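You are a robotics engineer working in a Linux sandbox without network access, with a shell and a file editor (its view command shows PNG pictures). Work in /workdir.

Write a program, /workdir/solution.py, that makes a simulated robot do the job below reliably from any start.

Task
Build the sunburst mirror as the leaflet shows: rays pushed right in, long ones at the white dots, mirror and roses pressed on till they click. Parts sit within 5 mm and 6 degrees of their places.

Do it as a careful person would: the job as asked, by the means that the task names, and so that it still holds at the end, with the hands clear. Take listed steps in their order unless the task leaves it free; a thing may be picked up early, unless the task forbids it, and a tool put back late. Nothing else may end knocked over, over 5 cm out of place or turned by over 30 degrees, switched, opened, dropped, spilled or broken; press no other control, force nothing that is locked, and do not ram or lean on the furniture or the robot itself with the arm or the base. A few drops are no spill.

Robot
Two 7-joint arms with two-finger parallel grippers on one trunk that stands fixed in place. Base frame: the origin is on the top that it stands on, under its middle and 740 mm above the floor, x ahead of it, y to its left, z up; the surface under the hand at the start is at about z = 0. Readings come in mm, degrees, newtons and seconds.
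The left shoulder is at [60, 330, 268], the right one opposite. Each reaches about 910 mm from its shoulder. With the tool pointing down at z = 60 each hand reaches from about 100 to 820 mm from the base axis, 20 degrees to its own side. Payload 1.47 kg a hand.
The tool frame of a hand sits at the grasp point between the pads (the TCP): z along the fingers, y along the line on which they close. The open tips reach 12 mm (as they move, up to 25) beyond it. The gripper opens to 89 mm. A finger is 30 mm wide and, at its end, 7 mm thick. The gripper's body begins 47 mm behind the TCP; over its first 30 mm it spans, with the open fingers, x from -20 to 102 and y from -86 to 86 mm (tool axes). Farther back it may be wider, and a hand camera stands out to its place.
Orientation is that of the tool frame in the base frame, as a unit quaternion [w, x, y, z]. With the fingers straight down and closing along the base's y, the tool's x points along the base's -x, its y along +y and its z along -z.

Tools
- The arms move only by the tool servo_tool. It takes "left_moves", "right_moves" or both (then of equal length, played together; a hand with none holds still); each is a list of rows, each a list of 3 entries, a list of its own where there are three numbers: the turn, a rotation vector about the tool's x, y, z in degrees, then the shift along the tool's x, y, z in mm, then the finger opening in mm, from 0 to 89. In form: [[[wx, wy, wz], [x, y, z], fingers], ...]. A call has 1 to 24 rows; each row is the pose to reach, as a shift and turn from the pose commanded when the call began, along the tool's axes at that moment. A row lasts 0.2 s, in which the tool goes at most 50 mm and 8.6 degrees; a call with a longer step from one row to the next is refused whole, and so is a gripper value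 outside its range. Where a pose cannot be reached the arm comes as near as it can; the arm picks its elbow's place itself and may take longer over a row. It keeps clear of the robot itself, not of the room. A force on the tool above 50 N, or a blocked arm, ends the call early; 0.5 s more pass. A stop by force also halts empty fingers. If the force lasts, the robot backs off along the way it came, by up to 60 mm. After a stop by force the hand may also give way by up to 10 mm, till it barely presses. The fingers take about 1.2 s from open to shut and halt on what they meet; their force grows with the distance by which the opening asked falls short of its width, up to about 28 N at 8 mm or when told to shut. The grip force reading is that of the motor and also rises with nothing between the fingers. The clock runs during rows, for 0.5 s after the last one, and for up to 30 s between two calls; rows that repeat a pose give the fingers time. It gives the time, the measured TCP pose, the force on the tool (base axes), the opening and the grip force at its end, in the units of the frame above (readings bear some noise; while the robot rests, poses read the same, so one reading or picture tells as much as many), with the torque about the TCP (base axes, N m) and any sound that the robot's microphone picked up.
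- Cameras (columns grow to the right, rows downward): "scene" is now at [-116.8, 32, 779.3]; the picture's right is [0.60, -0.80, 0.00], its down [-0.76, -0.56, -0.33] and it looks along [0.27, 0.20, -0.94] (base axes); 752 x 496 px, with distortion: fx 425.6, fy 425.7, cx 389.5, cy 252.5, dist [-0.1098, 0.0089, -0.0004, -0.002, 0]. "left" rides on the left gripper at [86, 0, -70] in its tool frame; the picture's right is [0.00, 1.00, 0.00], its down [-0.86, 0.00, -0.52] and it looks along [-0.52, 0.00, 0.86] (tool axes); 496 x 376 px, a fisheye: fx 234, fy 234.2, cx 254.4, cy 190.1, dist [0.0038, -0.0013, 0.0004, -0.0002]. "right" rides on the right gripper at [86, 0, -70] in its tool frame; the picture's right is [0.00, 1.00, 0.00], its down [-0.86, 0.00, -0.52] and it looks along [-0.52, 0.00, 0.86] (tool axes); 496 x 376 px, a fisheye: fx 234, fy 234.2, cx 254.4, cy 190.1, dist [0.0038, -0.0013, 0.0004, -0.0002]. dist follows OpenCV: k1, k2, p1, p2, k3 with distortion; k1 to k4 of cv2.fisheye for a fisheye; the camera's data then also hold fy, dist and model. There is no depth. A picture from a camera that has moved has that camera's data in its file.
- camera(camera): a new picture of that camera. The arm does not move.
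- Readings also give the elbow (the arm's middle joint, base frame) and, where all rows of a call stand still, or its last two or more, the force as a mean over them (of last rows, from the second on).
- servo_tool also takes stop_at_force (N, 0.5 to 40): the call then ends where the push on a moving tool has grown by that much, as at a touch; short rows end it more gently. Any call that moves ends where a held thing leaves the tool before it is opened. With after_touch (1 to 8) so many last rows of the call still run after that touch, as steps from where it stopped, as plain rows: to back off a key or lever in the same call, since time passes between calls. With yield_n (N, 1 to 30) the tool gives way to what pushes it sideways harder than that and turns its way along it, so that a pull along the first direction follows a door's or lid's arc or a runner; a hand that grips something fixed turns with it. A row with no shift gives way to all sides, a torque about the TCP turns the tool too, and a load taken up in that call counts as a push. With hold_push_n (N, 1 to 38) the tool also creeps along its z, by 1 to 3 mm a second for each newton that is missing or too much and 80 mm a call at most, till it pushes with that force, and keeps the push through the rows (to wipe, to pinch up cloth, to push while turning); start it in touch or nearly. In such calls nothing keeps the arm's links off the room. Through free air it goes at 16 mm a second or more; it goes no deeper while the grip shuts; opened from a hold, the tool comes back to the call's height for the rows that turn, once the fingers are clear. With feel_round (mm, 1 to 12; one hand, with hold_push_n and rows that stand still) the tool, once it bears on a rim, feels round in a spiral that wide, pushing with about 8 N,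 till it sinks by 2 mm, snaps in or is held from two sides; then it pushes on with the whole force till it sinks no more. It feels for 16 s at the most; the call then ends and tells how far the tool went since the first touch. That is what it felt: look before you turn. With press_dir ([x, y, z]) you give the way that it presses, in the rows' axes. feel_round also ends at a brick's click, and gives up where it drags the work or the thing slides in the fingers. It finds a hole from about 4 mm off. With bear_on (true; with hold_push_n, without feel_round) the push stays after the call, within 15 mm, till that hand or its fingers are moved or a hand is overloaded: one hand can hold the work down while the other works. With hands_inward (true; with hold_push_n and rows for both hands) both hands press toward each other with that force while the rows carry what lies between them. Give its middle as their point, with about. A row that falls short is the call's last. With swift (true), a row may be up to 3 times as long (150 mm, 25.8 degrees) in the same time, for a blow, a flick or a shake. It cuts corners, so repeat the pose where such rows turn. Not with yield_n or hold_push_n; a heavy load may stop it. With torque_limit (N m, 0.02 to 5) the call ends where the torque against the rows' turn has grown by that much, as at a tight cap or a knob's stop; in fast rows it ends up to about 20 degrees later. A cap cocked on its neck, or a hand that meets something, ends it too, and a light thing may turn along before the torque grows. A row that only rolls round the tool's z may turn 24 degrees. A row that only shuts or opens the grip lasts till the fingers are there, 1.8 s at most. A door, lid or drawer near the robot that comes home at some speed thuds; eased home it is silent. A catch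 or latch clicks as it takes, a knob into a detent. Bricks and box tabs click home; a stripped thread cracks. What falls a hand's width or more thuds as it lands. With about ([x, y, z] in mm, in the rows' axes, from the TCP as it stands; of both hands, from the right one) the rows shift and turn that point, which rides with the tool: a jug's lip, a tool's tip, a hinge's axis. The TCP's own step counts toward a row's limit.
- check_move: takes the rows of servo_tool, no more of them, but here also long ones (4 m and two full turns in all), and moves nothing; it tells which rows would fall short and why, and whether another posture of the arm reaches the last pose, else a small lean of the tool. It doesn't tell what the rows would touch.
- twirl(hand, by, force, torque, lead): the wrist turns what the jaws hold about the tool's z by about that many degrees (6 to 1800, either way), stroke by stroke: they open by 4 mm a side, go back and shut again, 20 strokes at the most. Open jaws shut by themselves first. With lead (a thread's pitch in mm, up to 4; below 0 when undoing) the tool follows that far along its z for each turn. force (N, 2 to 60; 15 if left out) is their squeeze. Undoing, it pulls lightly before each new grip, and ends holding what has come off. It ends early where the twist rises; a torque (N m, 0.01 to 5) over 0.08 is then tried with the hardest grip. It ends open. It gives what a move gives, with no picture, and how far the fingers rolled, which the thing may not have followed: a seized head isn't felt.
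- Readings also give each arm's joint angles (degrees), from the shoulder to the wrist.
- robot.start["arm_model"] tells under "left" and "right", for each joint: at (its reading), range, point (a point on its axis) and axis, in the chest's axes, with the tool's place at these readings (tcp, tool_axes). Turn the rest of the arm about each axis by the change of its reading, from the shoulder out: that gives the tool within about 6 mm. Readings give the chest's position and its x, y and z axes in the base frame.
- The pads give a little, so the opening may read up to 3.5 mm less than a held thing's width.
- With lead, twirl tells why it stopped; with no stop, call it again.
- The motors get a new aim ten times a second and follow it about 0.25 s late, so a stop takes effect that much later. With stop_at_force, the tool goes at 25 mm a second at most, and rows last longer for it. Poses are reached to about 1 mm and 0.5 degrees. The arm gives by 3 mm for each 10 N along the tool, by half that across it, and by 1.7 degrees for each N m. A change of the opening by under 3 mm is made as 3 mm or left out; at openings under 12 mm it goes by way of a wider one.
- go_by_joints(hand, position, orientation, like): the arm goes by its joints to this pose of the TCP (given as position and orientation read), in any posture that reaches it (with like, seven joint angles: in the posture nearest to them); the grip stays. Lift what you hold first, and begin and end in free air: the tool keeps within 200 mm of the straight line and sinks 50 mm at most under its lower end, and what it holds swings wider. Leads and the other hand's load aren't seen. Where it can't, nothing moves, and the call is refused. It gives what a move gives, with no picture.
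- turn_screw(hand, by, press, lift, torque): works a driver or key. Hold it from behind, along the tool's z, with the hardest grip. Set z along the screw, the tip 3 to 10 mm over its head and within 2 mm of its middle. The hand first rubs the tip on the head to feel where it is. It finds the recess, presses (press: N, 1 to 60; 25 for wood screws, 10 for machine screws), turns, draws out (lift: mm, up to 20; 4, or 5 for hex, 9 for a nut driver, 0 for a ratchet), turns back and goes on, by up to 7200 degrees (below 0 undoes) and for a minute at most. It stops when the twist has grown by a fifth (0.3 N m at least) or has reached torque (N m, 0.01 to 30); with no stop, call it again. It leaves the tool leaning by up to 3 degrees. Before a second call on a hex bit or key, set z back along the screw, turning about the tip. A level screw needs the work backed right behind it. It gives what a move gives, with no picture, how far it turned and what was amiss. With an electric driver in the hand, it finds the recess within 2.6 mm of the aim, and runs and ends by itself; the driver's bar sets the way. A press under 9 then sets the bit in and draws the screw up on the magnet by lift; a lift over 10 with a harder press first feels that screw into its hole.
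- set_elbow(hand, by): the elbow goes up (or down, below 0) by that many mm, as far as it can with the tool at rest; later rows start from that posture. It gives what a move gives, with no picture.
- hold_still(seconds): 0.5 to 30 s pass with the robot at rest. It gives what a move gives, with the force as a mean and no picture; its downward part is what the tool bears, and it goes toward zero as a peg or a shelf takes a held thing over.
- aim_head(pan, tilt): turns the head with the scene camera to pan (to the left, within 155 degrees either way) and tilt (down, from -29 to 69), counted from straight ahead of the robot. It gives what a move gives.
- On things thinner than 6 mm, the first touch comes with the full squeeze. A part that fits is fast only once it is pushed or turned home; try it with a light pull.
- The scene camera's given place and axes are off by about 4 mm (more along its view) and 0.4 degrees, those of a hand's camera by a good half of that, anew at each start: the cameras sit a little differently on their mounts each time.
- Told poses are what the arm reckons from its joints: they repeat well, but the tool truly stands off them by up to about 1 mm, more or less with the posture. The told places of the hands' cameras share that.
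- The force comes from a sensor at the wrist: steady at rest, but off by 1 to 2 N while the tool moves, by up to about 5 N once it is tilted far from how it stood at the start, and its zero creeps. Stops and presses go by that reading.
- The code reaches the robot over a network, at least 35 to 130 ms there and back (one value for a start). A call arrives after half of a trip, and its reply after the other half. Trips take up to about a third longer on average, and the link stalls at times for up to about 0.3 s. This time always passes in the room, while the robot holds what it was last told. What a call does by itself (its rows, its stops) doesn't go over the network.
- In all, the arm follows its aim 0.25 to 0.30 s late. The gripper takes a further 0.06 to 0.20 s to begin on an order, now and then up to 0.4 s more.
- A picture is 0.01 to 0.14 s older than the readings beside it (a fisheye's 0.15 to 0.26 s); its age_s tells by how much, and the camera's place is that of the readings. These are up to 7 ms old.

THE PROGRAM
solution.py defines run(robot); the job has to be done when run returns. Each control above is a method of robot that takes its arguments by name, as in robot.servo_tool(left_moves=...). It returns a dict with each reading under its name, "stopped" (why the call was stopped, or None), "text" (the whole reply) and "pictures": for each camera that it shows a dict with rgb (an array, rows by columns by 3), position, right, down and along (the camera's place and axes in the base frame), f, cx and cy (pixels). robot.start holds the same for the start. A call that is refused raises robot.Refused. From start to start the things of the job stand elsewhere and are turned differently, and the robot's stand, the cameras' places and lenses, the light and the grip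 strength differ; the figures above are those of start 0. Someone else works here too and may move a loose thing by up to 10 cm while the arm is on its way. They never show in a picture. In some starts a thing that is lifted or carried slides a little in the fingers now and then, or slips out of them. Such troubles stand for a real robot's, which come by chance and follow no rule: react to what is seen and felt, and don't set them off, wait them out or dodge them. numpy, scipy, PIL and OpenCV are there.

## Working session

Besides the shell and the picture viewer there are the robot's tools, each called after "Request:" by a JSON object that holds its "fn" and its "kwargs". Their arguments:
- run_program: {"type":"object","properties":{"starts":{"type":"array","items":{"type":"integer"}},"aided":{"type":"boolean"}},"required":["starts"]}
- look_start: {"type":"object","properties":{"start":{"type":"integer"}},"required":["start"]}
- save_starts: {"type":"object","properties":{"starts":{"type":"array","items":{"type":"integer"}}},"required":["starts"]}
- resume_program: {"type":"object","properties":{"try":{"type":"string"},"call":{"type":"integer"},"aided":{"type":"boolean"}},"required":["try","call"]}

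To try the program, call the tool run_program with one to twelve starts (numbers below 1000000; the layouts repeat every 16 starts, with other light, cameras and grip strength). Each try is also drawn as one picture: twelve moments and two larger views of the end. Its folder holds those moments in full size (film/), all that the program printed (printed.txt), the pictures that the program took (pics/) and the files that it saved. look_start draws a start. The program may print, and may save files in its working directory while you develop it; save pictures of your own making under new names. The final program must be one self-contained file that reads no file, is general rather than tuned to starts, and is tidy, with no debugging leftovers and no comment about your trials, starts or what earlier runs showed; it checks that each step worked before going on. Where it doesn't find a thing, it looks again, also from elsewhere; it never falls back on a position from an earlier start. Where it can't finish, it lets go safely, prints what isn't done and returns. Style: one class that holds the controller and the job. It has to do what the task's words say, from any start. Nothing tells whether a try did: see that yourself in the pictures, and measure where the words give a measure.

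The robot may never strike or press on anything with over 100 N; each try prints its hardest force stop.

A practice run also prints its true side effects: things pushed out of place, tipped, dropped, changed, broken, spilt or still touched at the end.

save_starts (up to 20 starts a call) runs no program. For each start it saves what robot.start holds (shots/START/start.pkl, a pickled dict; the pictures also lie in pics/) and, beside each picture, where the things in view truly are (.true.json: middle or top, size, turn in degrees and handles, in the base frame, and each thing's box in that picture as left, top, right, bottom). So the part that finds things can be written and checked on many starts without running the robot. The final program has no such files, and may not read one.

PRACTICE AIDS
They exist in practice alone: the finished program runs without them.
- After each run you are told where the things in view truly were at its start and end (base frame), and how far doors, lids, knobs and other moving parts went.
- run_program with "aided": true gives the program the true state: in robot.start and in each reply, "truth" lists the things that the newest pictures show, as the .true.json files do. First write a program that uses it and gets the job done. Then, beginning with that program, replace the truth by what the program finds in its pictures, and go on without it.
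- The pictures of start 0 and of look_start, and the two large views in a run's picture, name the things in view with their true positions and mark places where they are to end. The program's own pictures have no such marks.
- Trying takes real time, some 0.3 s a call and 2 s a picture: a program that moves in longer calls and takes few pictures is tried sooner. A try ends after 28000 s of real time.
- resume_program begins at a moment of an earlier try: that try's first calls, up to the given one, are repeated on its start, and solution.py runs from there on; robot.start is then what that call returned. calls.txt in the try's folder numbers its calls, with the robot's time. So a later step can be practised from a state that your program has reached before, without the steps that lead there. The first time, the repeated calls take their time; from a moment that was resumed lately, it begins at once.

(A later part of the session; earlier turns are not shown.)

```bash
cd /workdir && wc -l src/* && cat src/00_head.py src/10_geometry.py
```

```text
    85 src/00_head.py
   336 src/10_geometry.py
   550 src/20_vision.py
  1194 src/30_class.py
  2165 total
"""Builds the sunburst mirror: six long rays, six short rays, the mirror, then three roses.

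The table is surveyed with all three cameras, the hub is carried to a place where the whole star
fits, and each part is then found again close up, fitted and checked. Lengths are in mm and angles
in degrees, in the base frame unless said otherwise.
"""
from copy import copy, deepcopy
from itertools import product
from types import SimpleNamespace as Record

import cv2
import numpy as np
from scipy import ndimage
from scipy.optimize import least_squares
from scipy.spatial.transform import Rotation

HANDS = ("left", "right")
UP = np.array([0.0, 0.0, 1.0])

# The kit.
HUB_RADIUS, HUB_TOP = 66.0, 22.5
DOT_RING, DOT_Z = 60.0, 23.0
PEG_RING, PEG_TOP = 48.0, 33.0
HOLE_Z, HOLE_BOTTOM, HOLE_DEPTH = 12.3, 44.0, 22.0
FUNNEL_DEPTH, FUNNEL_SLOPE = 12.0, 0.2
ROD_RADIUS, RACK_Z, RACK_PITCH, RAIL_WIDTH = 4.0, 18.0, 40.0, 12.0
BEAD_RING, BEAD_Z = 26.7, 12.4
SOCKET_RADIUS, PETALS_Z, FALLEN_Z = 8.7, 23.5, 14.0
RAYS = {
    "long": Record(length=161.0, rod=136.0, head_at=149.0, head_radius=10.0, grip_at=82.0,
                   rails=(37.0, 121.0), colour="pink", glare=0.6, width=8.0, opening=26, closing=0),
    "short": Record(length=106.0, rod=89.0, head_at=98.0, head_radius=8.0, grip_at=54.0,
                    rails=(25.0, 81.0), colour="white", glare=1.4, width=8.0, opening=26, closing=0),
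}
ROUND = {
    "hub": Record(radius=HUB_RADIUS, height=PEG_TOP, waist=24.5, grip_z=46.5, ground=21.5, width=10.0, opening=36, closing=0),
    "mirror": Record(radius=29.0, height=11.0, waist=6.0, grip_z=25.0, ground=1.0, width=57.6, opening=72, closing=0,
                     pressing=44, hardest=38),
    "rose": Record(radius=16.5, height=29.0, waist=20.0, grip_z=27.0, ground=1.0, width=31.5, opening=48, closing=28,
                   pressing=0, hardest=17),
}
KIT = {**RAYS, **ROUND}
STAGES = ("long", "short", "mirror", "rose")
LEAFLET = Record(width=424.0, depth=202.0, ridge=137.0, height=270.0)
VASE = Record(radius=37.0, height=150.0, mouth=10.5)

# The robot. Link shapes are those of the right arm; the left arm is its mirror image.
SHOULDER = {"left": np.array([60.0, 330.0, 268.0]), "right": np.array([60.0, -330.0, 268.0])}
JOINT_SIGN = {"left": np.array([-1.0, 1, -1, 1, -1, 1, -1]), "right": np.ones(7)}
JOINT_LOW = np.array([-175.0, -116, -175, -3, -175, -95, -175])
JOINT_HIGH = np.array([175.0, 118, 175, 181, 175, 178, 175])
JOINT_OFFSET = np.array([[0, 0, 0], [0, 0, 0], [0, 0, 293], [52.5, 0, 0], [-77.5, 0, 342.5],
                         [0, 0, 0], [-76, 0, 97.0]])
FLANGE_TO_TCP, FINGER_TIP = 150.0, 25.0
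LINK_CAPSULES = [
    (0, (0, 0, -250), (0, 0, 0), 48), (0, (0, 0, -200), (0, 0, -200), 59), (0, (0, 30, -15), (0, 50, 0), 49),
    (1, (0, 85, 0), (0, 85, 110), 40), (1, (0, 55, 115), (0, 0, 125), 44),
    (1, (0, 0, 160), (0, 0, 200), 44), (2, (20, 20, -50), (45, 40, -10), 42),
    (2, (52, 0, 0), (52, -65, 0), 42), (3, (-25, -65, 30), (-77, -65, 90), 38),
    (3, (-77, 0, 100), (-77, 0, 180), 44), (4, (0, -5, -135), (0, -15, -100), 40),
    (4, (0, -60, -80), (0, -60, 0), 34), (5, (0, -10, 0), (0, 20, 0), 42),
    (5, (-76, 0, -5), (-76, 0, 70), 42), (6, (0, 0, -135), (0, 0, -95), 38),
    (6, (0, -28, -72), (0, 28, -72), 30), (6, (50, 0, -82), (88, 0, -76), 22),
    (6, (-42, 0, -92), (-42, 0, -92), 25),
]
MAST_CAPSULES = [((0, 0, 0), (0, 0, 20), 52), ((-75, 0, 70), (60, 0, 70), 30),
                 ((0, 0, 80), (-100, 0, 750), 28), ((-110, 0, 780), (-110, 0, 820), 75)]
SURVEYING = (-30.0, 0, 115, 0, 89, 0)  # all joints but the first
PARKED = np.array([-90.0, -5, 0, 95, 0, 90, 0])
LEEWAY = np.array([5, 0, 0, 0, 27, 8])  # how much of each of the clearances may be given up at need
CAMERA_AT = np.array([86.0, 0, -70])
ARM_GIVE, GRIP_GIVE = 0.25, 0.3  # mm for each newton: the arm sideways, a held ray at its tip

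# The way of working.
SAFE_Z = 60.0  # all that lies on the table is lower
LANE = 25.0  # a ray sets out this far from its place
DROOP = 20.0  # the rays of a lifted hub hang down by up to this much
OVERSHOOT = 0.2  # a ray is pushed this much past the bottom of its hole
FLATS = 8.25  # a rod that reads wider is gripped across its edges, and so is turned wrong for its hole
GOOD_FIT, WORST_FIT = 2.5, 3.2  # a ray is pushed till it is off its place by less than the first, and again from the second
ROOMY = 7.0  # a lane with less room than this is opened by sliding the hub
RACK_SHIFT, RACK_TURN = 37.0, 23.0  # a rack may be moved this far to make room
DETOUR = 55.0  # the cost of laying a part down to take it anew
PATIENCE = 18  # steps in a row that may pass without another part getting home
MOST_STEPS, MOST_TROUBLES = 110, 12


# ---------------------------------------------------------------- geometry

def norm(vectors):
    return np.linalg.norm(vectors, axis=-1)


def wrap(angle, period=360.0):
    return (angle + period / 2) % period - period / 2


def heading(yaw):
    """Level unit vectors at these angles."""
    yaw = np.radians(yaw)
    return np.stack([np.cos(yaw), np.sin(yaw), np.zeros_like(yaw)], -1)


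def yaw_of(vector):
    return np.degrees(np.arctan2(vector[..., 1], vector[..., 0]))


def at_height(point, z):
    return np.array([point[0], point[1], z], float)


def turn(axis, angle):
    """Rotation matrices about x (0), y (1) or z (2), for any array of angles."""
    angle = np.radians(angle)
    i, j = (axis + 1) % 3, (axis + 2) % 3
    matrix = np.zeros(np.shape(angle) + (3, 3))
    matrix[..., axis, axis] = 1
    matrix[..., i, i] = matrix[..., j, j] = np.cos(angle)
    matrix[..., j, i] = np.sin(angle)
    matrix[..., i, j] = -matrix[..., j, i]
    return matrix


def tool_down(yaw, pitch=0.0, roll=0.0):
    """Tool axes with the fingers down and the camera's side toward yaw, then leaned."""
    return turn(2, yaw) @ turn(0, 180.0) @ turn(1, pitch) @ turn(0, roll)


def segment_distance(points, start, end):
    along = np.subtract(end, start)
    offset = points - start
    share = np.clip(offset @ along / max(along @ along, 1e-9), 0, 1)
    return norm(offset - share[..., None] * along)


def forward_kinematics(hand, joints):
    """Origins and axes of the seven links for each row of joint angles; the last is the tool."""
    angles = np.atleast_2d(joints) * JOINT_SIGN[hand]
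    origin, axes = np.tile(SHOULDER[hand], (len(angles), 1)), np.eye(3)
    origins, frames = [], []
    for j in range(7):
        origin = origin + axes @ JOINT_OFFSET[j]
        axes = axes @ turn(1 if j % 2 else 2, angles[:, j])
        origins.append(origin)
        frames.append(axes)
    origins[-1] = origin + FLANGE_TO_TCP * axes[:, :, 2]
    frames[-1] = axes * [-1, -1, 1]
    return np.stack(origins, 1), np.stack(frames, 1)


def inverse_kinematics(hand, position, axes):
    """All postures that put the tool at this pose, for a sweep of the last joint."""
    q7 = np.arange(-162.0, 163, 6)
    wrist_axes = (axes * [-1, -1, 1]) @ turn(2, -q7)
    wrist = position - FLANGE_TO_TCP * axes[:, 2] - wrist_axes @ JOINT_OFFSET[6]
    back = np.einsum("nji,nj->ni", wrist_axes, SHOULDER[hand] - wrist)
    upper, fore = JOINT_OFFSET[2] + JOINT_OFFSET[3], JOINT_OFFSET[4]
    straight = np.arctan2(upper[0], upper[2]) - np.arctan2(fore[0], fore[2])
    found = []
    with np.errstate(invalid="ignore"):
        bend = (norm(back) ** 2 - upper @ upper - fore @ fore) / (2 * norm(upper) * norm(fore))
        q4 = np.degrees(np.arccos(bend) + straight)
        arm = turn(1, -q4) @ -upper - fore
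        spread = np.arccos(arm[:, 2] / np.hypot(back[:, 0], back[:, 2]))
        for wrist_side in (1, -1):
            q6 = np.degrees(np.arctan2(-back[:, 0], back[:, 2]) + wrist_side * spread)
            q5 = -yaw_of(np.einsum("nij,nj->ni", turn(1, q6), back) * np.sign(arm[:, :1]))
            top = wrist_axes @ turn(1, -q6) @ turn(2, -q5) @ turn(1, -q4)
            for side in (1, -1):
                q1, q3 = yaw_of(side * top[:, :, 2]), yaw_of(side * top[:, 2] * [-1, 1, 0])
                q2 = side * np.degrees(np.arccos(top[:, 2, 2]))
                found.append(np.stack([q1, q2, q3, q4, q5, q6, q7], 1))
        joints = wrap(np.concatenate(found) * JOINT_SIGN[hand])
        return joints[joint_room(joints) > 0]


def joint_room(joints):
    """Degrees to spare before a joint comes near its end or the elbow near straight."""
    room = np.minimum(joints - JOINT_LOW, JOINT_HIGH - joints).min(-1) - 8
    return np.minimum(room, 2 * (joints[..., 3] - 40))


def wrist_side(joints):
    """Which way round the wrist is: 0 as a rule, else 1 or -1. It can't change over with a load held upright."""
    return np.where(joints[..., 5] > 0, 0, np.sign(joints[..., 4]))


def follow(hand, joints, position, axes):
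    """The postures in which a short straight tool move ends: the least change of the joints."""
    for _ in range(2):
        origins, frames = forward_kinematics(hand, joints)
        spin = np.stack([frames[:, j, :, 1 if j % 2 else 2] for j in range(7)], 1)
        spin = spin * JOINT_SIGN[hand][:, None]
        rates = np.concatenate([np.cross(spin, origins[:, -1:] - origins), 200 * spin], 2)
        twist = Rotation.from_matrix(axes @ frames[:, -1].transpose(0, 2, 1)).as_rotvec()
        error = np.concatenate([position - origins[:, -1], 200 * twist], 1)[..., None]
        step = rates @ np.linalg.solve(rates.transpose(0, 2, 1) @ rates + 9 * np.eye(6), error)
        joints = joints + np.degrees(step[..., 0])
    return joints


def find_route(start, goal, clear, steady, random, rounds, direct):
    """Postures that lead from start to goal by clear, straight legs, or None. Two random trees grow till they meet."""
    def joined(first, second):
        way = np.linspace(first, second, int(norm(second - first) / 3.5) + 3)
        return clear(way[2::8]).all() and clear(way).all()

    if direct and joined(start, goal):
        return [goal]
    trees = [[start]], [[goal]]  # each branch lists the postures that lead to its tip
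    for _ in range(rounds):
        for tree, other in (trees, trees[::-1]):
            tips = np.array([branch[-1] for branch in tree])
            aims = random.choice([branch[-1] for branch in other], 60)
            aims = aims + random.normal(0, 1, (60, 7)) * random.choice([10, 50, 150, 400], (60, 1))
            roots = all_distances(aims, tips).argmin(1)
            steps = aims - tips[roots]
            shoots = tips[roots] + steps * random.uniform(8, 45, (60, 1)) / norm(steps)[:, None]
            shoots[:40] += np.clip(steady(shoots[:40]) - shoots[:40], -12, 12)
            grown = clear(np.linspace(tips[roots], shoots, 4)[1:].reshape(-1, 7)).reshape(3, -1).all(0)
            tree += [tree[root] + [shoot] for root, shoot in zip(roots[grown], shoots[grown])]
        gaps = all_distances(*(np.array([branch[-1] for branch in tree]) for tree in trees))
        for i in np.argsort(gaps.min(1) * random.uniform(1, 1.5, len(gaps)))[:6]:
            out, back = trees[0][i], trees[1][gaps[i].argmin()]
            if not joined(out[-1], back[-1]):
                continue
            nodes, route = out + back[::-1], [0]
            while route[-1] not in (None, len(nodes) - 1):
                ahead = range(len(nodes) - 1 if direct or route[-1] else len(nodes) // 2, route[-1], -1)
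                route.append(next((k for k in ahead if joined(nodes[route[-1]], nodes[k])), None))
            if route[-1]:
                return [nodes[k] for k in route[1:]]
    return None


def capsule_balls(start, end, radius):
    count = int(np.ceil(norm(np.subtract(end, start)) / 43)) + 1
    return [(*centre, radius) for centre in np.linspace(start, end, count)]


def arm_balls(hand, opening, load=()):
    """Balls that fill an arm and its load, each with its link and the gaps it is to keep."""
    half, drawn = opening / 2, FINGER_TIP - finger_reach(opening)
    rows = [(link, *ball, 22 if link < 4 else 12, 22)
            for link, *capsule in LINK_CAPSULES for ball in capsule_balls(*capsule)]
    rows += [(6, 0, side * (half + y), z, 17, 3, own_gap)
             for side in (1, -1) for y, z, own_gap in ((-4, 8 - drawn, 14), (4, -22 - drawn, 16), (26, -54, 22))]
    rows += [(6, 0, side * y, z, 0, -50, own_gap)  # the robot keeps room for its fingers as if they were wide open
             for side in (1, -1) for y, z, own_gap in ((25, 3, 46), (61, -54, 36), (29, -71, 56))]
    rows += [(6, *ball, 0, 0) for ball in load]
    rows = np.array(rows)
    return Record(link=rows[:, 0].astype(int), centre=rows[:, 1:4] * np.where(rows[:, :1] < 6, [1, JOINT_SIGN[hand][0], 1], 1),
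                  radius=rows[:, 4], gap=rows[:, 5], own_gap=rows[:, 6])


def place_balls(hand, joints, balls):
    origins, frames = forward_kinematics(hand, joints)
    return origins[:, balls.link] + np.einsum("nbij,bj->nbi", frames[:, balls.link], balls.centre)


def all_distances(first, second):
    """Distances between each of the first points and each of the second."""
    square = (first ** 2).sum(-1)[..., None] + (second ** 2).sum(-1)[..., None, :]
    return np.sqrt(np.abs(square - 2 * first @ np.swapaxes(second, -1, -2)))


def arm_clearance(hand, centres, balls, other_joints):
    """For each placing of an arm's balls, the mm to spare toward its own links and toward the other arm."""
    other = HANDS[hand == "left"]
    others, size = arm_balls(other, 89), balls.radius + balls.own_gap
    to_other = all_distances(centres, place_balls(other, other_joints, others)[0]) - size[:, None]
    near, far = balls.link <= 3, balls.link >= 4
    apart = balls.link[far] - balls.link[near, None]
    extra = np.select([apart > 3, (apart == 3) & (balls.link[far] == 4)], [0, 14], -1000)
    to_own = all_distances(centres[:, near], centres[:, far]) - balls.radius[near, None] - size[far] - extra
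    return np.minimum(to_own.min((1, 2)), (to_other - others.radius - 12 * (others.link > 0)).min((1, 2)))


def finger_reach(opening):
    """How far the finger tips stand beyond the TCP; they draw back as they open."""
    return np.interp(opening, [0, 40, 58, 75, 89], [FINGER_TIP, FINGER_TIP, 23.5, 19.5, 13])


def finger_balls(opening):
    """Balls (x, y, z, radius in the tool frame) that fill the two fingers."""
    half, tip = opening / 2, finger_reach(opening)
    balls = [(x, half + 3.5, tip - 4, 4) for x in (-11.5, -4, 4, 11.5)]
    balls += [(x, half + 6, tip - 23, 6.5) for x in (-9, 0, 9)]
    balls += [(x, half + 8, tip - 45, 10) for x in (-6, 6)] + [(0, half + 26, -54, 18)]
    return np.concatenate([balls, np.multiply(balls, [1, -1, 1, 1])])


def leaflet_distance(leaflet, points):
    """Distance from the tent-shaped leaflet, below zero inside it."""
    back, side, z = np.moveaxis((points - leaflet.foot) @ turn(2, leaflet.yaw), -1, 0)
    rear = LEAFLET.depth - LEAFLET.ridge
    faces = np.max([(LEAFLET.ridge * z - LEAFLET.height * back) / np.hypot(LEAFLET.ridge, LEAFLET.height),
                    (rear * z + LEAFLET.height * (back - LEAFLET.depth)) / np.hypot(rear, LEAFLET.height),
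                    z - LEAFLET.height], 0)
    ends = np.abs(side) - LEAFLET.width / 2
    return np.where(np.minimum(faces, ends) > 0, np.hypot(faces, ends), np.maximum(faces, ends))


def table_inset(table, points):
    """How far points lie inside the table's edges, below zero beyond them."""
    local = ((points - table.centre) @ turn(2, table.yaw))[..., :2]
    return (table.half - np.abs(local)).min(-1)


def outline(part):
    """A part as upright slabs with round ends: (start, end, radius, top), in the plane."""
    if part.kind in ROUND:
        shape, centre = ROUND[part.kind], part.at[:2]
        return [(centre, centre, shape.radius, HUB_TOP if part.kind == "hub" else part.at[2] + shape.height)]
    ray = RAYS[part.kind]
    head = part.at + ray.head_at * part.axis
    return [(part.at[:2], head[:2], ROD_RADIUS, head[2] + ROD_RADIUS),
            (head[:2], head[:2], ray.head_radius + 1, head[2] + ray.head_radius)]


def lane(seat):
    """The slabs over which a ray and the fingers pass on the way to its seat."""
    ray = RAYS[seat.kind]
    spans = (0, ray.rod, ROD_RADIUS), (ray.head_at, ray.head_at + LANE, ray.head_radius + 1), (ray.grip_at, ray.grip_at + LANE, 21)
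    return [((seat.at + start * seat.axis)[:2], (seat.at + end * seat.axis)[:2], radius, 0) for start, end, radius in spans]


def rack_move(kind, rails, way, turned):
    """A small move of a rack, toward this angle from its rails, with a function that takes points along."""
    middle = np.mean([rail[:2] for rail in rails[:2]], (0, 1))
    goal = middle + RACK_SHIFT * heading(yaw_of(rails[0][1] - rails[0][0]) + way)[:2]
    return Record(kind=kind, turned=turned,
                  carry=lambda point: np.r_[goal + turn(2, turned)[:2, :2] @ (point[:2] - middle), point[2:]])


def hub_shift(first, second):
    """About how far apart the rays of two hubs lie."""
    return norm(first.at - second.at) + 2.5 * abs(wrap(first.yaw - second.yaw, 60))


def slab_distance(slabs, points):
    """Distance in the plane from the nearest slab."""
    distance = np.full(points.shape[:-1], 1000.0)
    for start, end, radius, _ in slabs:
        distance = np.minimum(distance, segment_distance(points[..., :2], start, end) - radius)
    return distance


def finger_gap(slabs, position, axes, opening):
    """The least distance between the fingers and any slab."""
    balls = finger_balls(opening)
    centres = position + balls[:, :3] @ axes.T
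    return min([(np.maximum(segment_distance(centres[:, :2], start, end) - radius, centres[:, 2] - top) - balls[:, 3]).min()
                for start, end, radius, top in slabs if segment_distance(position[:2], start, end) < radius + 90], default=50)


def middle_of(part):
    return part.at + part.axis * RAYS[part.kind].length / 2 if part.kind in RAYS else part.at


def has_fallen(part):
    return part.kind == "rose" and part.axis[2] < 0.9


def part_balls(part):
    """Balls (x, y, z, radius) that fill a part."""
    if part.kind in RAYS:
        ray = RAYS[part.kind]
        rod = [(*(part.at + along * part.axis), 6) for along in np.linspace(5, ray.rod - 15, 5)]
        return np.array(rod + [(*(part.at + ray.head_at * part.axis), ray.head_radius + 2)])
    if part.kind == "rose":
        petals = part.at + ROUND["rose"].waist * UP
        return np.array([(*petals, 17), (*(petals - 13 * part.axis), 9)])
    rim = ROUND[part.kind].radius - 9
    return np.array([(*(part.at + 10 * UP + rim * way), 10) for way in heading(np.arange(0, 360, 30 if rim > 30 else 60))])


def cheapest(plans, goals=None):
    """The cheapest of these plans or None; with goals, of those that lead on to one, its cost included."""
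    if goals:
        plans = {key: Record(**{**vars(plans[key]), "cost": plans[key].cost + goals[key].cost}, goal=goals[key])
                 for key in plans if key in goals}
    return min(plans.values(), key=lambda plan: plan.cost, default=None)


def grasp_styles(part):
    """Ways to hold a part. Only plain ones serve for fitting it; those of one family hold it alike.

    A fallen rose is taken with the tool leaning one way, and laid down with it leaning the other way.
    """
    if part.kind in RAYS:
        styles = [Record(spin=spin, pitch=pitch, roll=roll, slide=slide, family=(spin, pitch),
                         plain=not (roll or slide) and abs(pitch) < 20,
                         cost=spin / 180 * 10 + abs(roll) * 0.9 + abs(pitch) * 0.6 + abs(slide) * 0.6)
                  for spin in (0, 180) for pitch in (0, 15, -15, 30, -30) for roll in (0, 10, -10, 20, -20)
                  for slide in (0, 25, -25) if not (slide and roll)]
    elif has_fallen(part):
        styles = [Record(spin=yaw_of(part.axis) - part.yaw + spin, pitch=first, roll=0, slide=0, family=0, plain=False,
                         righting=second - first, cost=140 - 2 * abs(second - first))
                  for spin, first, second in ((0, -24, 42), (0, -12, 42), (0, 0, 42), (180, 42, -24), (180, 28, -24))]
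    else:
        styles = [Record(spin=spin, pitch=pitch, roll=0, slide=0, family=0, plain=not pitch, cost=abs(pitch) * 0.7)
                  for spin in range(0, 360, 30) for pitch in (0, 14, -14, 28, -28, 42, -42)]
    return sorted(styles, key=lambda style: style.cost)


def grasp_pose(part, style):
    """The tool's position and axes for holding a part in this style, with the finger tips off the ground."""
    if part.kind in RAYS:
        forward = part.axis * (1 if style.spin else -1)
        axes = tool_down(yaw_of(forward), np.degrees(np.arcsin(forward[2])), style.roll) @ turn(1, style.pitch)
        contact = part.at + (RAYS[part.kind].grip_at + style.slide) * part.axis
        depth, ground, opening = FINGER_TIP - 8, 1.0, 18
    else:
        shape = ROUND[part.kind]
        axes = tool_down(part.yaw + style.spin, style.pitch)
        contact = part.at + shape.waist * UP + (0 if has_fallen(part) else 7) * np.sign(style.pitch) * axes[:, 0]
        depth, ground, opening = shape.grip_z - shape.waist, max(part.at[2], 0) + shape.ground, shape.width
    lowest = (finger_reach(opening) - depth) * -axes[2, 2] + 15 * abs(axes[2, 0]) + (opening / 2 + 7) * abs(axes[2, 1])
    depth += max(ground - (contact[2] - lowest), 0) / -axes[2, 2]
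    return (contact - depth * axes[:, 2], axes) if depth <= finger_reach(opening) else None
```

```bash
cd /workdir && sed -n 1,520p src/30_class.py
```

```text
class SunburstBuilder:
    """The controller and the job. A step that doesn't work raises RuntimeError and is tried anew."""

    def __init__(self, robot):
        self.robot = robot
        self.state = dict(robot.start)
        self.random = np.random.default_rng(1)
        self.opening = dict.fromkeys(HANDS, 89.0)
        self.aim = {hand: self.position(hand) for hand in HANDS}
        self.mounts = {}
        self.uncalibrated = list(HANDS)
        self.stages_begun = [STAGES[0]]
        self.scene = None
        self.hub = None
        self.site = None
        self.rack_tries = 3
        self.slack = 30.0
        self.last_goal = None
        self.shunned = []
        self.loose = []
        self.held = None
        self.clicked = False
        self.places = [Record(kind=kind, angle=angle, filled=False, home=False, gap=0.0)
                       for kind, angles in (("long", range(0, 360, 60)), ("short", range(30, 360, 60)),
                                            ("mirror", [0]), ("rose", range(0, 360, 120))) for angle in angles]

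    # ------------------------------------------------------------ readings and plain moves

    def drive(self, hand, aim, control, /, **arguments):
        """Runs a control that takes a tool to aim and keeps its readings. Tells whether it ended at a touch."""
        self.state = getattr(self.robot, control)(**arguments)
        stopped, short = bool(self.state["stopped"]), "out of reach" in self.state["text"]
        self.aim[hand] = self.position(hand) if stopped or short else aim
        heard = [line for line in self.state["text"].splitlines() if line.startswith("heard")]
        self.clicked |= any("snap" in line or "click" in line for line in heard)
        if self.held and not self.grips(self.held.hand):
            kind, self.held = self.held.part.kind, None
            raise RuntimeError(f"a part ({kind}) slipped out of the fingers")
        if stopped and "stop_at_force" not in arguments or short and norm(self.position(hand) - aim) > 3:
            raise RuntimeError(f"the {hand} arm did not get there")
        return stopped

    def position(self, hand):
        return np.array(self.state[f"{hand}_position"], float)

    def axes(self, hand):
        return Rotation.from_quat(np.roll(self.state[f"{hand}_orientation"], -1)).as_matrix()

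    def joints(self, hand):
        return np.array(self.state[f"{hand}_joint angles"], float)

    def width(self, hand):
        return self.state[f"{hand}_grip_width"]

    def force(self, hand):
        return np.array(self.state.get(f"{hand}_mean force", self.state[f"{hand}_ft_force"]), float)

    def grips(self, hand):
        return self.width(hand) > max(self.opening[hand] + 1.4, 3)

    def move(self, hand, *points, axes=None, pace=25.0, rest=0, **options):
        """Takes the tool straight through these points, at most pace mm a row, and rests for some rows."""
        start, start_axes = self.aim[hand], self.axes(hand)
        twist = Rotation.from_matrix(start_axes.T @ (start_axes if axes is None else axes)).as_rotvec(degrees=True)
        legs = list(zip([start, *points], points))
        pace = max(pace, sum(norm(end - begin) for begin, end in legs) / (24 - rest - len(legs)))
        least = norm(twist) / 8 / len(legs)
        track = [point for begin, end in legs
                 for point in np.linspace(begin, end, int(max(norm(end - begin) / pace, least)) + 2)[1:]]
        rows = [[(twist * (i + 1) / len(track)).tolist(), ((point - start) @ start_axes).tolist(), self.opening[hand]]
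                for i, point in enumerate(track)]
        return self.drive(hand, points[-1], "servo_tool", **{f"{hand}_moves": rows + rows[-1:] * rest}, **options)

    def feel(self, hand, point):
        """Takes the tool gently to a point close by and gives the force on it at rest."""
        self.move(hand, point, pace=3, rest=3)
        return self.force(hand)

    def set_fingers(self, hand, opening):
        if opening != self.opening[hand]:
            self.opening[hand] = float(opening)
            self.move(hand, self.aim[hand])

    def look(self, camera):
        view = read_picture(self.robot.camera(camera=camera)["pictures"][camera])
        return remount(view, self.mounts.get(camera, np.zeros(6)))

    # ------------------------------------------------------------ what stands where

    def seated(self, place, hub=None):
        """The part that belongs at this place of the hub, as it sits there."""
        hub = hub or self.hub
        way = heading(hub.yaw + place.angle)
        if place.kind in RAYS:
            return Record(kind=place.kind, at=hub.at + HOLE_BOTTOM * way + HOLE_Z * UP, axis=way, way_in=LANE)
        return Record(kind=place.kind, at=hub.at + PEG_RING * way * (place.kind == "rose") + HUB_TOP * UP,
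                      yaw=hub.yaw + place.angle, axis=UP)

    def fitted(self):
        return [self.seated(place) for place in self.places if place.filled]

    def fixed_slabs(self):
        feet = [(np.zeros(2), np.zeros(2), 52.0, 40.0)]
        for base in SHOULDER.values():
            feet += [(base[:2], base[:2], 64.0, 14.0), (base[:2], base[:2] - (75, 0), 24.0, 70.0)]
        return sum(self.scene.racks.values(), feet)

    def slabs(self, without=None):
        """Outlines of all that stands low on the table."""
        parts = [self.hub, *self.loose, *self.fitted()]
        slabs = [slab for part in parts if part is not without for slab in outline(part)]
        if without is not self.hub:
            pegs = self.hub.at + PEG_RING * heading(self.hub.yaw + np.arange(0, 360, 60))
            slabs += [(peg[:2], peg[:2], 3.0, PEG_TOP) for peg in pegs]
        return slabs + self.fixed_slabs()

    def free_room(self, slabs):
        """A function that tells how far points on the table are from these slabs and all tall things."""
        grid = self.scene.table.grid
        tall = [(at[:2], at[:2], radius, 0) for at, radius in self.scene.tall]
        room = np.min([slab_distance(slabs + tall, grid), leaflet_distance(self.scene.leaflet, grid), self.to_wall(grid)], 0)
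        return lambda points: ndimage.map_coordinates(room, np.moveaxis((points - grid[0, 0])[..., :2] / 4, -1, 0), order=1)

    def to_wall(self, points):
        return self.scene.table.half.min() - (points - self.scene.table.centre) @ self.scene.leaflet.to_wall

    def clearances(self, hand, joints, balls, other_joints=PARKED):
        """For each posture, what is to spare toward the arms, tall things, leaflet, wall, ground and joint ends."""
        centres = place_balls(hand, joints, balls)
        to_arms = arm_clearance(hand, centres, balls, other_joints)
        things = [ball for capsule in MAST_CAPSULES for ball in capsule_balls(*capsule)]
        things += [ball for at, radius in self.scene.tall for ball in capsule_balls(at, at + 135 * UP, radius)]
        things = np.array([*things, (*at_height(SHOULDER[hand] - (70, 0, 0), 40), 30)])
        moving = balls.link >= 1
        centres, size, arm = centres[:, moving], (balls.radius + balls.gap)[moving], balls.gap[moving] > 10
        ground = np.interp(table_inset(self.scene.table, centres), [-260, -110], [300, 25])
        return np.stack([to_arms,
                         ((all_distances(centres, things[:, :3]) - things[:, 3]).min(2) - size).min(1),
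                         (leaflet_distance(self.scene.leaflet, centres) - size - 4 * arm).min(1),
                         (self.to_wall(centres) - size - 80 * ramp(centres[..., 2], 350, 600)).min(1),
                         3 * (centres[..., 2] - size - ground)[:, arm].min(1),
                         2 * joint_room(np.atleast_2d(joints))], 1)

    # ------------------------------------------------------------ planning and travelling

    def plan_reach(self, hand, path, axes, balls, side=None, turned=0.0):
        """The best posture at a path's end from which the tool can go to its start, turning so far; or None."""
        joints = inverse_kinematics(hand, path[0], turn(2, turned) @ axes)
        spare = np.full((len(joints), 6), 1000.0)
        for i, point in enumerate(path):
            if not len(joints):
                return None
            before = joints
            for share in (0.33, 0.67, 1.0) if i else ():
                joints = follow(hand, joints, path[i - 1] + share * (point - path[i - 1]), axes)
            spare = np.minimum(spare, self.clearances(hand, joints, balls))
            cost = 30 * np.exp(-np.maximum(spare, -12) / 16).sum(1) + 0.03 * np.abs(joints[:, [2, 4]]).sum(1)
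            cost += 0.015 * np.abs(joints - self.joints(hand)).sum(1) + 20 * (joints[:, 5] < 0)
            cost += 8 * np.maximum(-spare[:, 0], 0)
            good = (spare > -LEEWAY).all(1) & (np.abs(joints[:, 5]) > 10) & (side is None or wrist_side(joints) == side)
            good &= (norm(forward_kinematics(hand, joints)[0][:, -1] - point) < 1) & (np.abs(joints - before).max(1) < 45)
            keep = [k for k in np.argsort(cost) if good[k]][:12]
            joints, spare, cost = joints[keep], spare[keep], cost[keep]
        if not len(joints):
            return None
        failures = sum(goal.hand == hand and norm(goal.position - path[-1]) < 20 and norm(goal.axes - axes).max() < 0.15
                       for goal in self.shunned)
        return Record(hand=hand, joints=joints[0], cost=cost[0] + 40 * failures, spare=(spare[0] + LEEWAY).min(),
                      path=path, axes=axes, balls=balls)

    def plan_grasp(self, hand, part, style, slabs, hub=None):
        """A plan to take a part or to put it there; with a hub, to fit it after a look at that hub."""
        pose = grasp_pose(part, style)
        if pose is None:
            return None
        position, axes = pose
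        opening = KIT[part.kind].width + 10 if hub else KIT[part.kind].opening
        gap = finger_gap(slabs, position, axes, opening)
        if gap < 1:
            return None
        path = [position, position + 12 * UP - 62 * axes[:, 2]]
        if hub:
            out = position + part.way_in * part.axis if part.kind in RAYS else position
            sight = axes @ (-0.26, 0, 0.97)
            eye = hub.at + HUB_TOP * UP + sight * (position[2] + 135) / sight[2]
            path = [position, out, out + 76 * UP, eye - axes @ CAMERA_AT]
        load = part_balls(part)
        load[:, :3] = (load[:, :3] - position) @ axes
        balls = arm_balls(hand, opening if hub else max(opening, 44), load)
        plan = self.plan_reach(hand, path, axes, balls, 0 if hub else None)
        if plan:
            plan.style, plan.cost = style, plan.cost + style.cost + 25 * np.exp(-gap / 3)
        return plan

    def plan_grasps(self, part, slabs, hands=HANDS, hub=None, plain=True):
        """The best plan for each hand and family of grasps that is worth having."""
        plans = {}
        for hand in hands:
            if norm((middle_of(part) - SHOULDER[hand])[:2]) > 900:
                continue
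            for style in grasp_styles(part):
                key = hand, style.family if plain else None
                if (style.plain or not plain) and (key not in plans or style.cost + 8 < plans[key].cost):
                    plan = self.plan_grasp(hand, part, style, slabs, hub)
                    if plan and (key not in plans or plan.cost < plans[key].cost):
                        plans[key] = plan
        return plans

    def plan_route(self, hand, goal, direct):
        """Postures that lead to the goal with all clear between them, a load kept low and over the table."""
        start, other = self.joints(hand), self.joints(HANDS[hand == "left"])
        load = self.held.balls if self.held and self.held.hand == hand else ()
        balls = arm_balls(hand, max(self.width(hand), self.opening[hand]), load)

        def spare(joints, ceiling):
            centres = place_balls(hand, joints, balls)
            limits = [(centres[..., 2] - balls.radius)[:, balls.link == 6].min(1) - SAFE_Z + 15,
                      ceiling + 540 - centres[..., 2].max(1)]
            if len(load):
                middle = centres[:, -len(load):].mean(1)
                limits += [ceiling - middle[:, 2], table_inset(self.scene.table, middle) / 3,
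                           2 * (joints[:, 5] * np.sign(start[5]) - 6)]
                if self.held.part is self.hub:
                    upright = forward_kinematics(hand, joints)[1][:, -1, 2] @ self.held.axes[2]
                    limits.append(45 - 3 * np.degrees(np.arccos(np.minimum(upright, 1))))
            return np.column_stack([self.clearances(hand, joints, balls, other), *limits])

        for margin, ceiling, rounds in ((15, 170, 12), (12, 240, 16), (6, 420, 24), (0, 900, 60)):
            ends = spare(np.array([start, goal]), ceiling)

            def clear(joints):
                away = np.abs(joints[:, None] - [start, goal]).max(2)
                wanted = np.minimum(margin, (ends - 3 + 0.15 * away[..., None]).min(1))
                return (spare(joints, ceiling) >= wanted).all(1)

            def steady(joints):
                origins, frames = forward_kinematics(hand, joints)
                level = np.c_[origins[:, -1, :2], np.clip(origins[:, -1, 2], 125, ceiling)]
                return follow(hand, joints, level, tool_down(yaw_of(frames[:, -1, :, 0])))

            route = find_route(start, goal, clear, steady, self.random, rounds, direct)
            if route:
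                return route
        raise RuntimeError(f"the {hand} arm has no clear way")

    def swing(self, hand, goal, splits=5):
        """Turns the joints straight to the goal, in pieces short enough for go_by_joints."""
        start = self.joints(hand)
        origins, frames = forward_kinematics(hand, np.linspace(start, goal, 15))
        track = origins[:, -1]
        bulge, sag = segment_distance(track, track[0], track[-1]).max(), track[[0, -1], 2].min() - track[:, 2].min()
        if bulge < 120 and sag < 30:
            orientation = np.roll(Rotation.from_matrix(frames[-1, -1]).as_quat(), 1)
            try:
                self.drive(hand, track[-1], "go_by_joints", hand=hand, position=track[-1].tolist(),
                           orientation=orientation.tolist(), like=goal.tolist())
                return
            except self.robot.Refused:
                if not splits or np.abs(goal - start).max() < 20:
                    raise
        if not splits:
            raise RuntimeError(f"the {hand} arm doesn't take the postures asked of it")
        self.swing(hand, (start + goal) / 2, splits - 1)
        self.swing(hand, goal, splits - 1)

    def travel(self, hand, goal):
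        """Brings an arm into a posture, after the other has made room; by a detour if a way is refused."""
        other = HANDS[hand == "left"]
        if goal is not PARKED and norm(self.position(other) - forward_kinematics(other, PARKED)[0][0, -1]) > 10:
            self.travel(other, PARKED)
        origins, frames = forward_kinematics(hand, goal)
        self.last_goal = Record(hand=hand, position=origins[0, -1], axes=frames[0, -1])
        for attempt in range(5):
            try:
                for via in self.plan_route(hand, goal, direct=not attempt):
                    self.swing(hand, via)
                return
            except self.robot.Refused:
                continue
        raise RuntimeError(f"all ways of the {hand} arm were refused")

    def view_from_above(self, target, height, hands, yaw, sight):
        """A hand's picture from that height, with the target along sight in the tool's axes; or None."""
        plans = []
        for lean in (0, 20, 40):
            for hand in hands:
                outward = turn(2, yaw_of(target - SHOULDER[hand]))
                for spin in range(-180, 180, 30):
                    axes = outward @ turn(1, -lean) @ outward.T @ tool_down(yaw + spin)
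                    eye = target + axes @ sight * height / min(axes[2] @ sight, -0.7)
                    plan = self.plan_reach(hand, [eye - axes @ CAMERA_AT], axes, arm_balls(hand, 89))
                    if plan and plan.path[0][2] > SAFE_Z + 45 and axes[2] @ sight < -0.65:
                        plan.cost += 0.3 * abs(spin)
                        plans.append(plan)
            if plans:
                plan = min(plans, key=lambda plan: plan.cost)
                self.travel(plan.hand, plan.joints)
                self.set_fingers(plan.hand, 89)
                return self.look(plan.hand)
        return None

    # ------------------------------------------------------------ finding things

    def survey(self):
        """Pictures of the whole table from both hands, held high, and from the head; each time from elsewhere."""
        views, offset = [], self.random.uniform(-42, 0) if self.scene else 0
        go = self.travel if self.scene else self.swing
        for hand in HANDS:
            for azimuth in np.array([30, -17, -64, -111]) + offset:
                posture = np.array([azimuth, *SURVEYING])
                if not self.scene or self.clearances(hand, posture, arm_balls(hand, 89)).min() > 30:
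                    go(hand, posture)
                    self.set_fingers(hand, 89)
                    views.append(self.look(hand))
            go(hand, PARKED)
        for pan in (-75, 0, 75):
            self.robot.aim_head(pan=pan + wrap(2 * offset, 84), tilt=68)
            views.append(self.look("scene"))
        return views

    def explore(self):
        """Finds the parts; the first time also the table, the leaflet, the racks and whatever else stands about."""
        for hand in () if self.scene else HANDS:
            azimuth = yaw_of(self.position(hand) - SHOULDER[hand]) * JOINT_SIGN[hand][0]
            self.move(hand, at_height(self.position(hand), 400), pace=40)
            self.swing(hand, np.array([azimuth, *SURVEYING]))
        views = self.survey()
        if not self.scene:
            table = find_table(views)
            self.scene = Record(table=table, leaflet=find_leaflet(table), racks={}, tall=[])
        self.loose = []
        hubs = self.search(views, "hub", 1)
        if not hubs:
            raise RuntimeError("the hub was not found")
        if self.hub:
            hubs[0].yaw = self.hub.yaw + wrap(hubs[0].yaw - self.hub.yaw, 60)
        self.hub = hubs[0]
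        if self.site and hub_shift(self.hub, self.site) < 200:
            self.inspect([place for place in self.places if place.kind in self.stages_begun])
        for kind in STAGES:
            self.loose += self.search(views, kind, sum(place.kind == kind and not place.filled for place in self.places))
        if not self.site:
            self.scene.racks = find_racks(self.scene.table, self.loose)
            self.note_tall_things(views)
        self.snap_to_racks()

    def measure_racks(self):
        """Takes the racks' exact places from a close look at the rays in them."""
        for kind in self.scene.racks:
            rays = [ray for ray in self.loose if ray.kind == kind and self.is_racked(ray)]
            view = rays and self.view_from_above(np.mean([middle_of(ray) for ray in rays], 0), 220, HANDS,
                                                 yaw_of(-rays[0].axis), (-0.3, 0, 0.95))
            if view:
                rays = [measure_ray(view, seen, [(RACK_Z, RACK_Z)]) for seen in spot_rays(view, self.scene, kind)]
                self.scene.racks.update(find_racks(self.scene.table, list(filter(None, rays))))
        self.snap_to_racks()

    def note_tall_things(self, views):
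        """Finds what else stands on the table, with a closer look at whatever is not made out."""
        self.scene.tall = find_tall_things(views, self.scene.table, self.scene.leaflet, self.slabs())
        closer = [self.view_from_above(at + 100 * UP, 370, HANDS, yaw_of(at), (-0.4, 0, 0.92))
                  for at, radius in self.scene.tall if radius > VASE.radius]
        if any(closer):
            self.scene.tall = find_tall_things([*views, *filter(None, closer)], self.scene.table, self.scene.leaflet, self.slabs())

    def search(self, views, kind, count):
        """So many loose parts of a kind. While any is missing, more views are added from elsewhere."""
        known = [slab for part in self.loose for slab in outline(part)]
        while count:
            parts = merge_sightings([seen for view in views for seen in spot(view, self.scene, kind)
                                     if np.median(slab_distance(known, part_balls(seen))) > 4
                                     and not any(self.is_fitted(view, seen, place) for place in self.places)])
            if len(parts) >= count or len(views) > 30:
                return parts[:count]
            views += self.survey()
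        return []

    def is_fitted(self, view, seen, place):
        """Whether a sighting is of the part that sits at this place of the hub."""
        if not place.filled or place.kind != seen.kind:
            return False
        part = self.seated(place)
        if seen.kind in RAYS:
            return seen.axis @ part.axis > 0.98 and norm((seen.at - part.at - place.gap * part.axis)[:2]) < 24
        return norm((along_sight(view, part.at + 19 * UP, 19) - seen.at)[:2]) < 24

    def calibrate(self, hand):
        """Finds how this hand's camera sits on its mount, from views all round the hub."""
        views, hubs = [], []
        for yaw, height, aside in ((-135, 170, 0.0), (-45, 260, 0.3), (45, 170, 0.0), (135, 260, -0.3), (135, 170, 0.3)):
            view = self.view_from_above(self.hub.at + HUB_TOP * UP, height, [hand], yaw_of(self.hub.at - SHOULDER[hand]) + yaw, (-0.4, aside, 0.92))
            hub = view and measure_hub(view, self.scene, self.hub)
            if hub:
                if hubs and norm(hub.at - hubs[0].at) > 15:
                    raise RuntimeError("the hub has moved")
                views.append(view)
                hubs.append(hub)
        self.uncalibrated.remove(hand)
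        if len(views) >= 3:
            self.mounts[hand] = fit_mount(views, hubs)
            self.see_hub(remount(views[-1], self.mounts[hand]))

    def see_hub(self, view):
        """Takes the hub's exact place from a view, and tells how far its rim has moved."""
        hub = measure_hub(view, self.scene, self.hub)
        if not hub:
            raise RuntimeError("the hub is not where it was")
        moved = norm(hub.at - self.hub.at) + abs(np.radians(hub.yaw - self.hub.yaw)) * HUB_RADIUS
        self.hub.at, self.hub.yaw = hub.at, hub.yaw
        return moved

    def see_part(self, view, part):
        """Takes a loose part's exact place from a view, and tells how far it has moved."""
        if part is self.hub:
            return self.see_hub(view)
        for guess in [*spot(view, self.scene, part.kind), part]:
            near = norm((middle_of(guess) - middle_of(part))[:2]) < (20 if self.is_racked(part) else 32)
            seen = near and self.measure(view, guess)
            if seen:
                before = Record(**vars(part))
                vars(part).update(vars(seen))
                if self.is_racked(part):
                    self.align_rack(part)
                return norm(part_balls(part) - part_balls(before)).max()
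        raise RuntimeError(f"a part ({part.kind}) is not where it was")

    def measure(self, view, guess):
        """The exact pose of a loose part that is roughly known, or None."""
        if guess.kind in RAYS:
            return measure_ray(view, guess, self.resting_heights(guess))
        if guess.kind == "rose":
            return measure_rose(view, guess.at)
        at = measure_mirror(view, guess.at)
        return None if at is None else Record(at=at)

    def rack_offset(self, ray):
        """The level shift that would bring a ray into the nearest notches of its rack."""
        start, end, *_ = self.scene.racks[ray.kind][0]
        axes = turn(2, yaw_of(end - start) - 90)
        along, across, _ = (at_height((start + end) / 2, 0) - ray.at - RAYS[ray.kind].rails[0] * ray.axis) @ axes
        return axes @ (along, wrap(across - RACK_PITCH / 2, RACK_PITCH), 0)

    def is_racked(self, part):
        if part.kind not in self.scene.racks:
            return False
        crossings = part.at + np.multiply.outer(RAYS[part.kind].rails, part.axis)
        return all(slab_distance([rail], at) < 6 for rail, at in zip(self.scene.racks[part.kind], crossings))

    def align_rack(self, ray):
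        """Takes a rack's place from a ray that was measured in it."""
        shift = self.rack_offset(ray)[:2]
        self.scene.racks[ray.kind] = [(start - shift, end - shift, *size)
                                      for start, end, *size in self.scene.racks[ray.kind]]
        self.snap_to_racks()

    def snap_to_racks(self):
        """Takes the racked rays' places, and the room on the table, from where the racks are known to be."""
        for ray in filter(self.is_racked, self.loose):
            ray.at = at_height(ray.at + self.rack_offset(ray), RACK_Z)
        self.scene.room = self.free_room(self.fixed_slabs())

    def resting_heights(self, ray):
        """The pairs of heights at which this loose ray's tip and head may lie."""
        racked, flat = (RACK_Z, RACK_Z), (ROD_RADIUS, RAYS[ray.kind].head_radius)
        if self.is_racked(ray):
            return [racked]
        near_rack = slab_distance(sum(self.scene.racks.values(), []), part_balls(ray)).min() < 10
        return [flat, racked] if near_rack or ray.kind not in self.scene.racks else [flat]

    # ------------------------------------------------------------ choosing where to work

    def to_tall_things(self, points):
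        """The level distance from all that stands higher than a carried part."""
        posts = [*self.scene.tall, *((at, 50) for at in SHOULDER.values())]
        things = [(at[:2], at[:2], radius, 0) for at, radius in posts] + [(np.array([-75, 0]), np.array([60, 0]), 30, 0)]
        return np.min([leaflet_distance(self.scene.leaflet, points + SAFE_Z * UP), self.to_wall(points),
                       slab_distance(things, points)], 0)

    def awkwardness(self, hand, points):
        """A quick guess at the cost of working at these points with the fingers down."""
        reach = norm((points - SHOULDER[hand])[..., :2])
        return (np.interp(reach, [150, 200, 260, 620, 720, 780], [120, 25, 0, 0, 30, 200])
                + np.interp(self.to_tall_things(points), [30, 70, 140], [200, 25, 0]))

    def working_ground(self):
        """The slabs that have to be free for the work that is left."""
        seats = [self.seated(place, self.site) for place in self.places[:12]]
        ground = outline(self.site) + [slab for seat in seats for slab in lane(seat)]
        for i, step in enumerate(self.site.steps):
            if not step.place.filled and step.hub is not self.site:
                ground += outline(step.hub) + lane(self.seated(step.place, step.hub))
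                ground += [slab for past in self.site.steps[:i] for slab in outline(self.seated(past.place, step.hub))]
        return ground

    def star_room(self, at, yaw):
        """For a hub at these points and this yaw: the mm to spare round each of its rays, and round their lanes."""
        def spare(slabs):
            return np.min([self.scene.room(at + at_height(point, 0)) - radius for start, end, radius, _ in slabs
                           for point in np.linspace(start, end, int(norm(end - start) / 12) + 1)], 0)

        rays, lanes = [], []
        for place in self.places[:12]:
            seat = self.seated(place, Record(at=np.zeros(3), yaw=yaw))
            head = at + seat.at + RAYS[place.kind].head_at * seat.axis
            rays.append(np.minimum(spare(outline(seat)), table_inset(self.scene.table, head) - 4))
            lanes.append(np.minimum(spare(lane(seat)), rays[-1]))
        return np.array(rays), np.array(lanes)

    def guess_sites(self, at, yaw, least):
        """Those of these points where the star has so much room at this yaw, each with a quick guess at its cost."""
        at = at[(self.scene.room(at) > HUB_RADIUS) & (table_inset(self.scene.table, at) > 150)]
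        rays, lanes = self.star_room(at, yaw)
        guess = 400 * np.exp(-rays.min(0) / 8) + np.interp(lanes, [-25, 4, 12, 30], [130, 60, 15, 0]).sum(0)
        for place in self.places[:12]:
            grip = at + (HOLE_BOTTOM + RAYS[place.kind].grip_at + LANE / 2) * heading(yaw + place.angle)
            guess += np.min([self.awkwardness(hand, grip) + self.relay_cost(hand, place.kind) for hand in HANDS], 0)
        return [Record(kind="hub", at=at[i], yaw=yaw, spare=rays[:, i].min(), guess=guess[i])
                for i in np.flatnonzero(rays.min(0) > least)]
```

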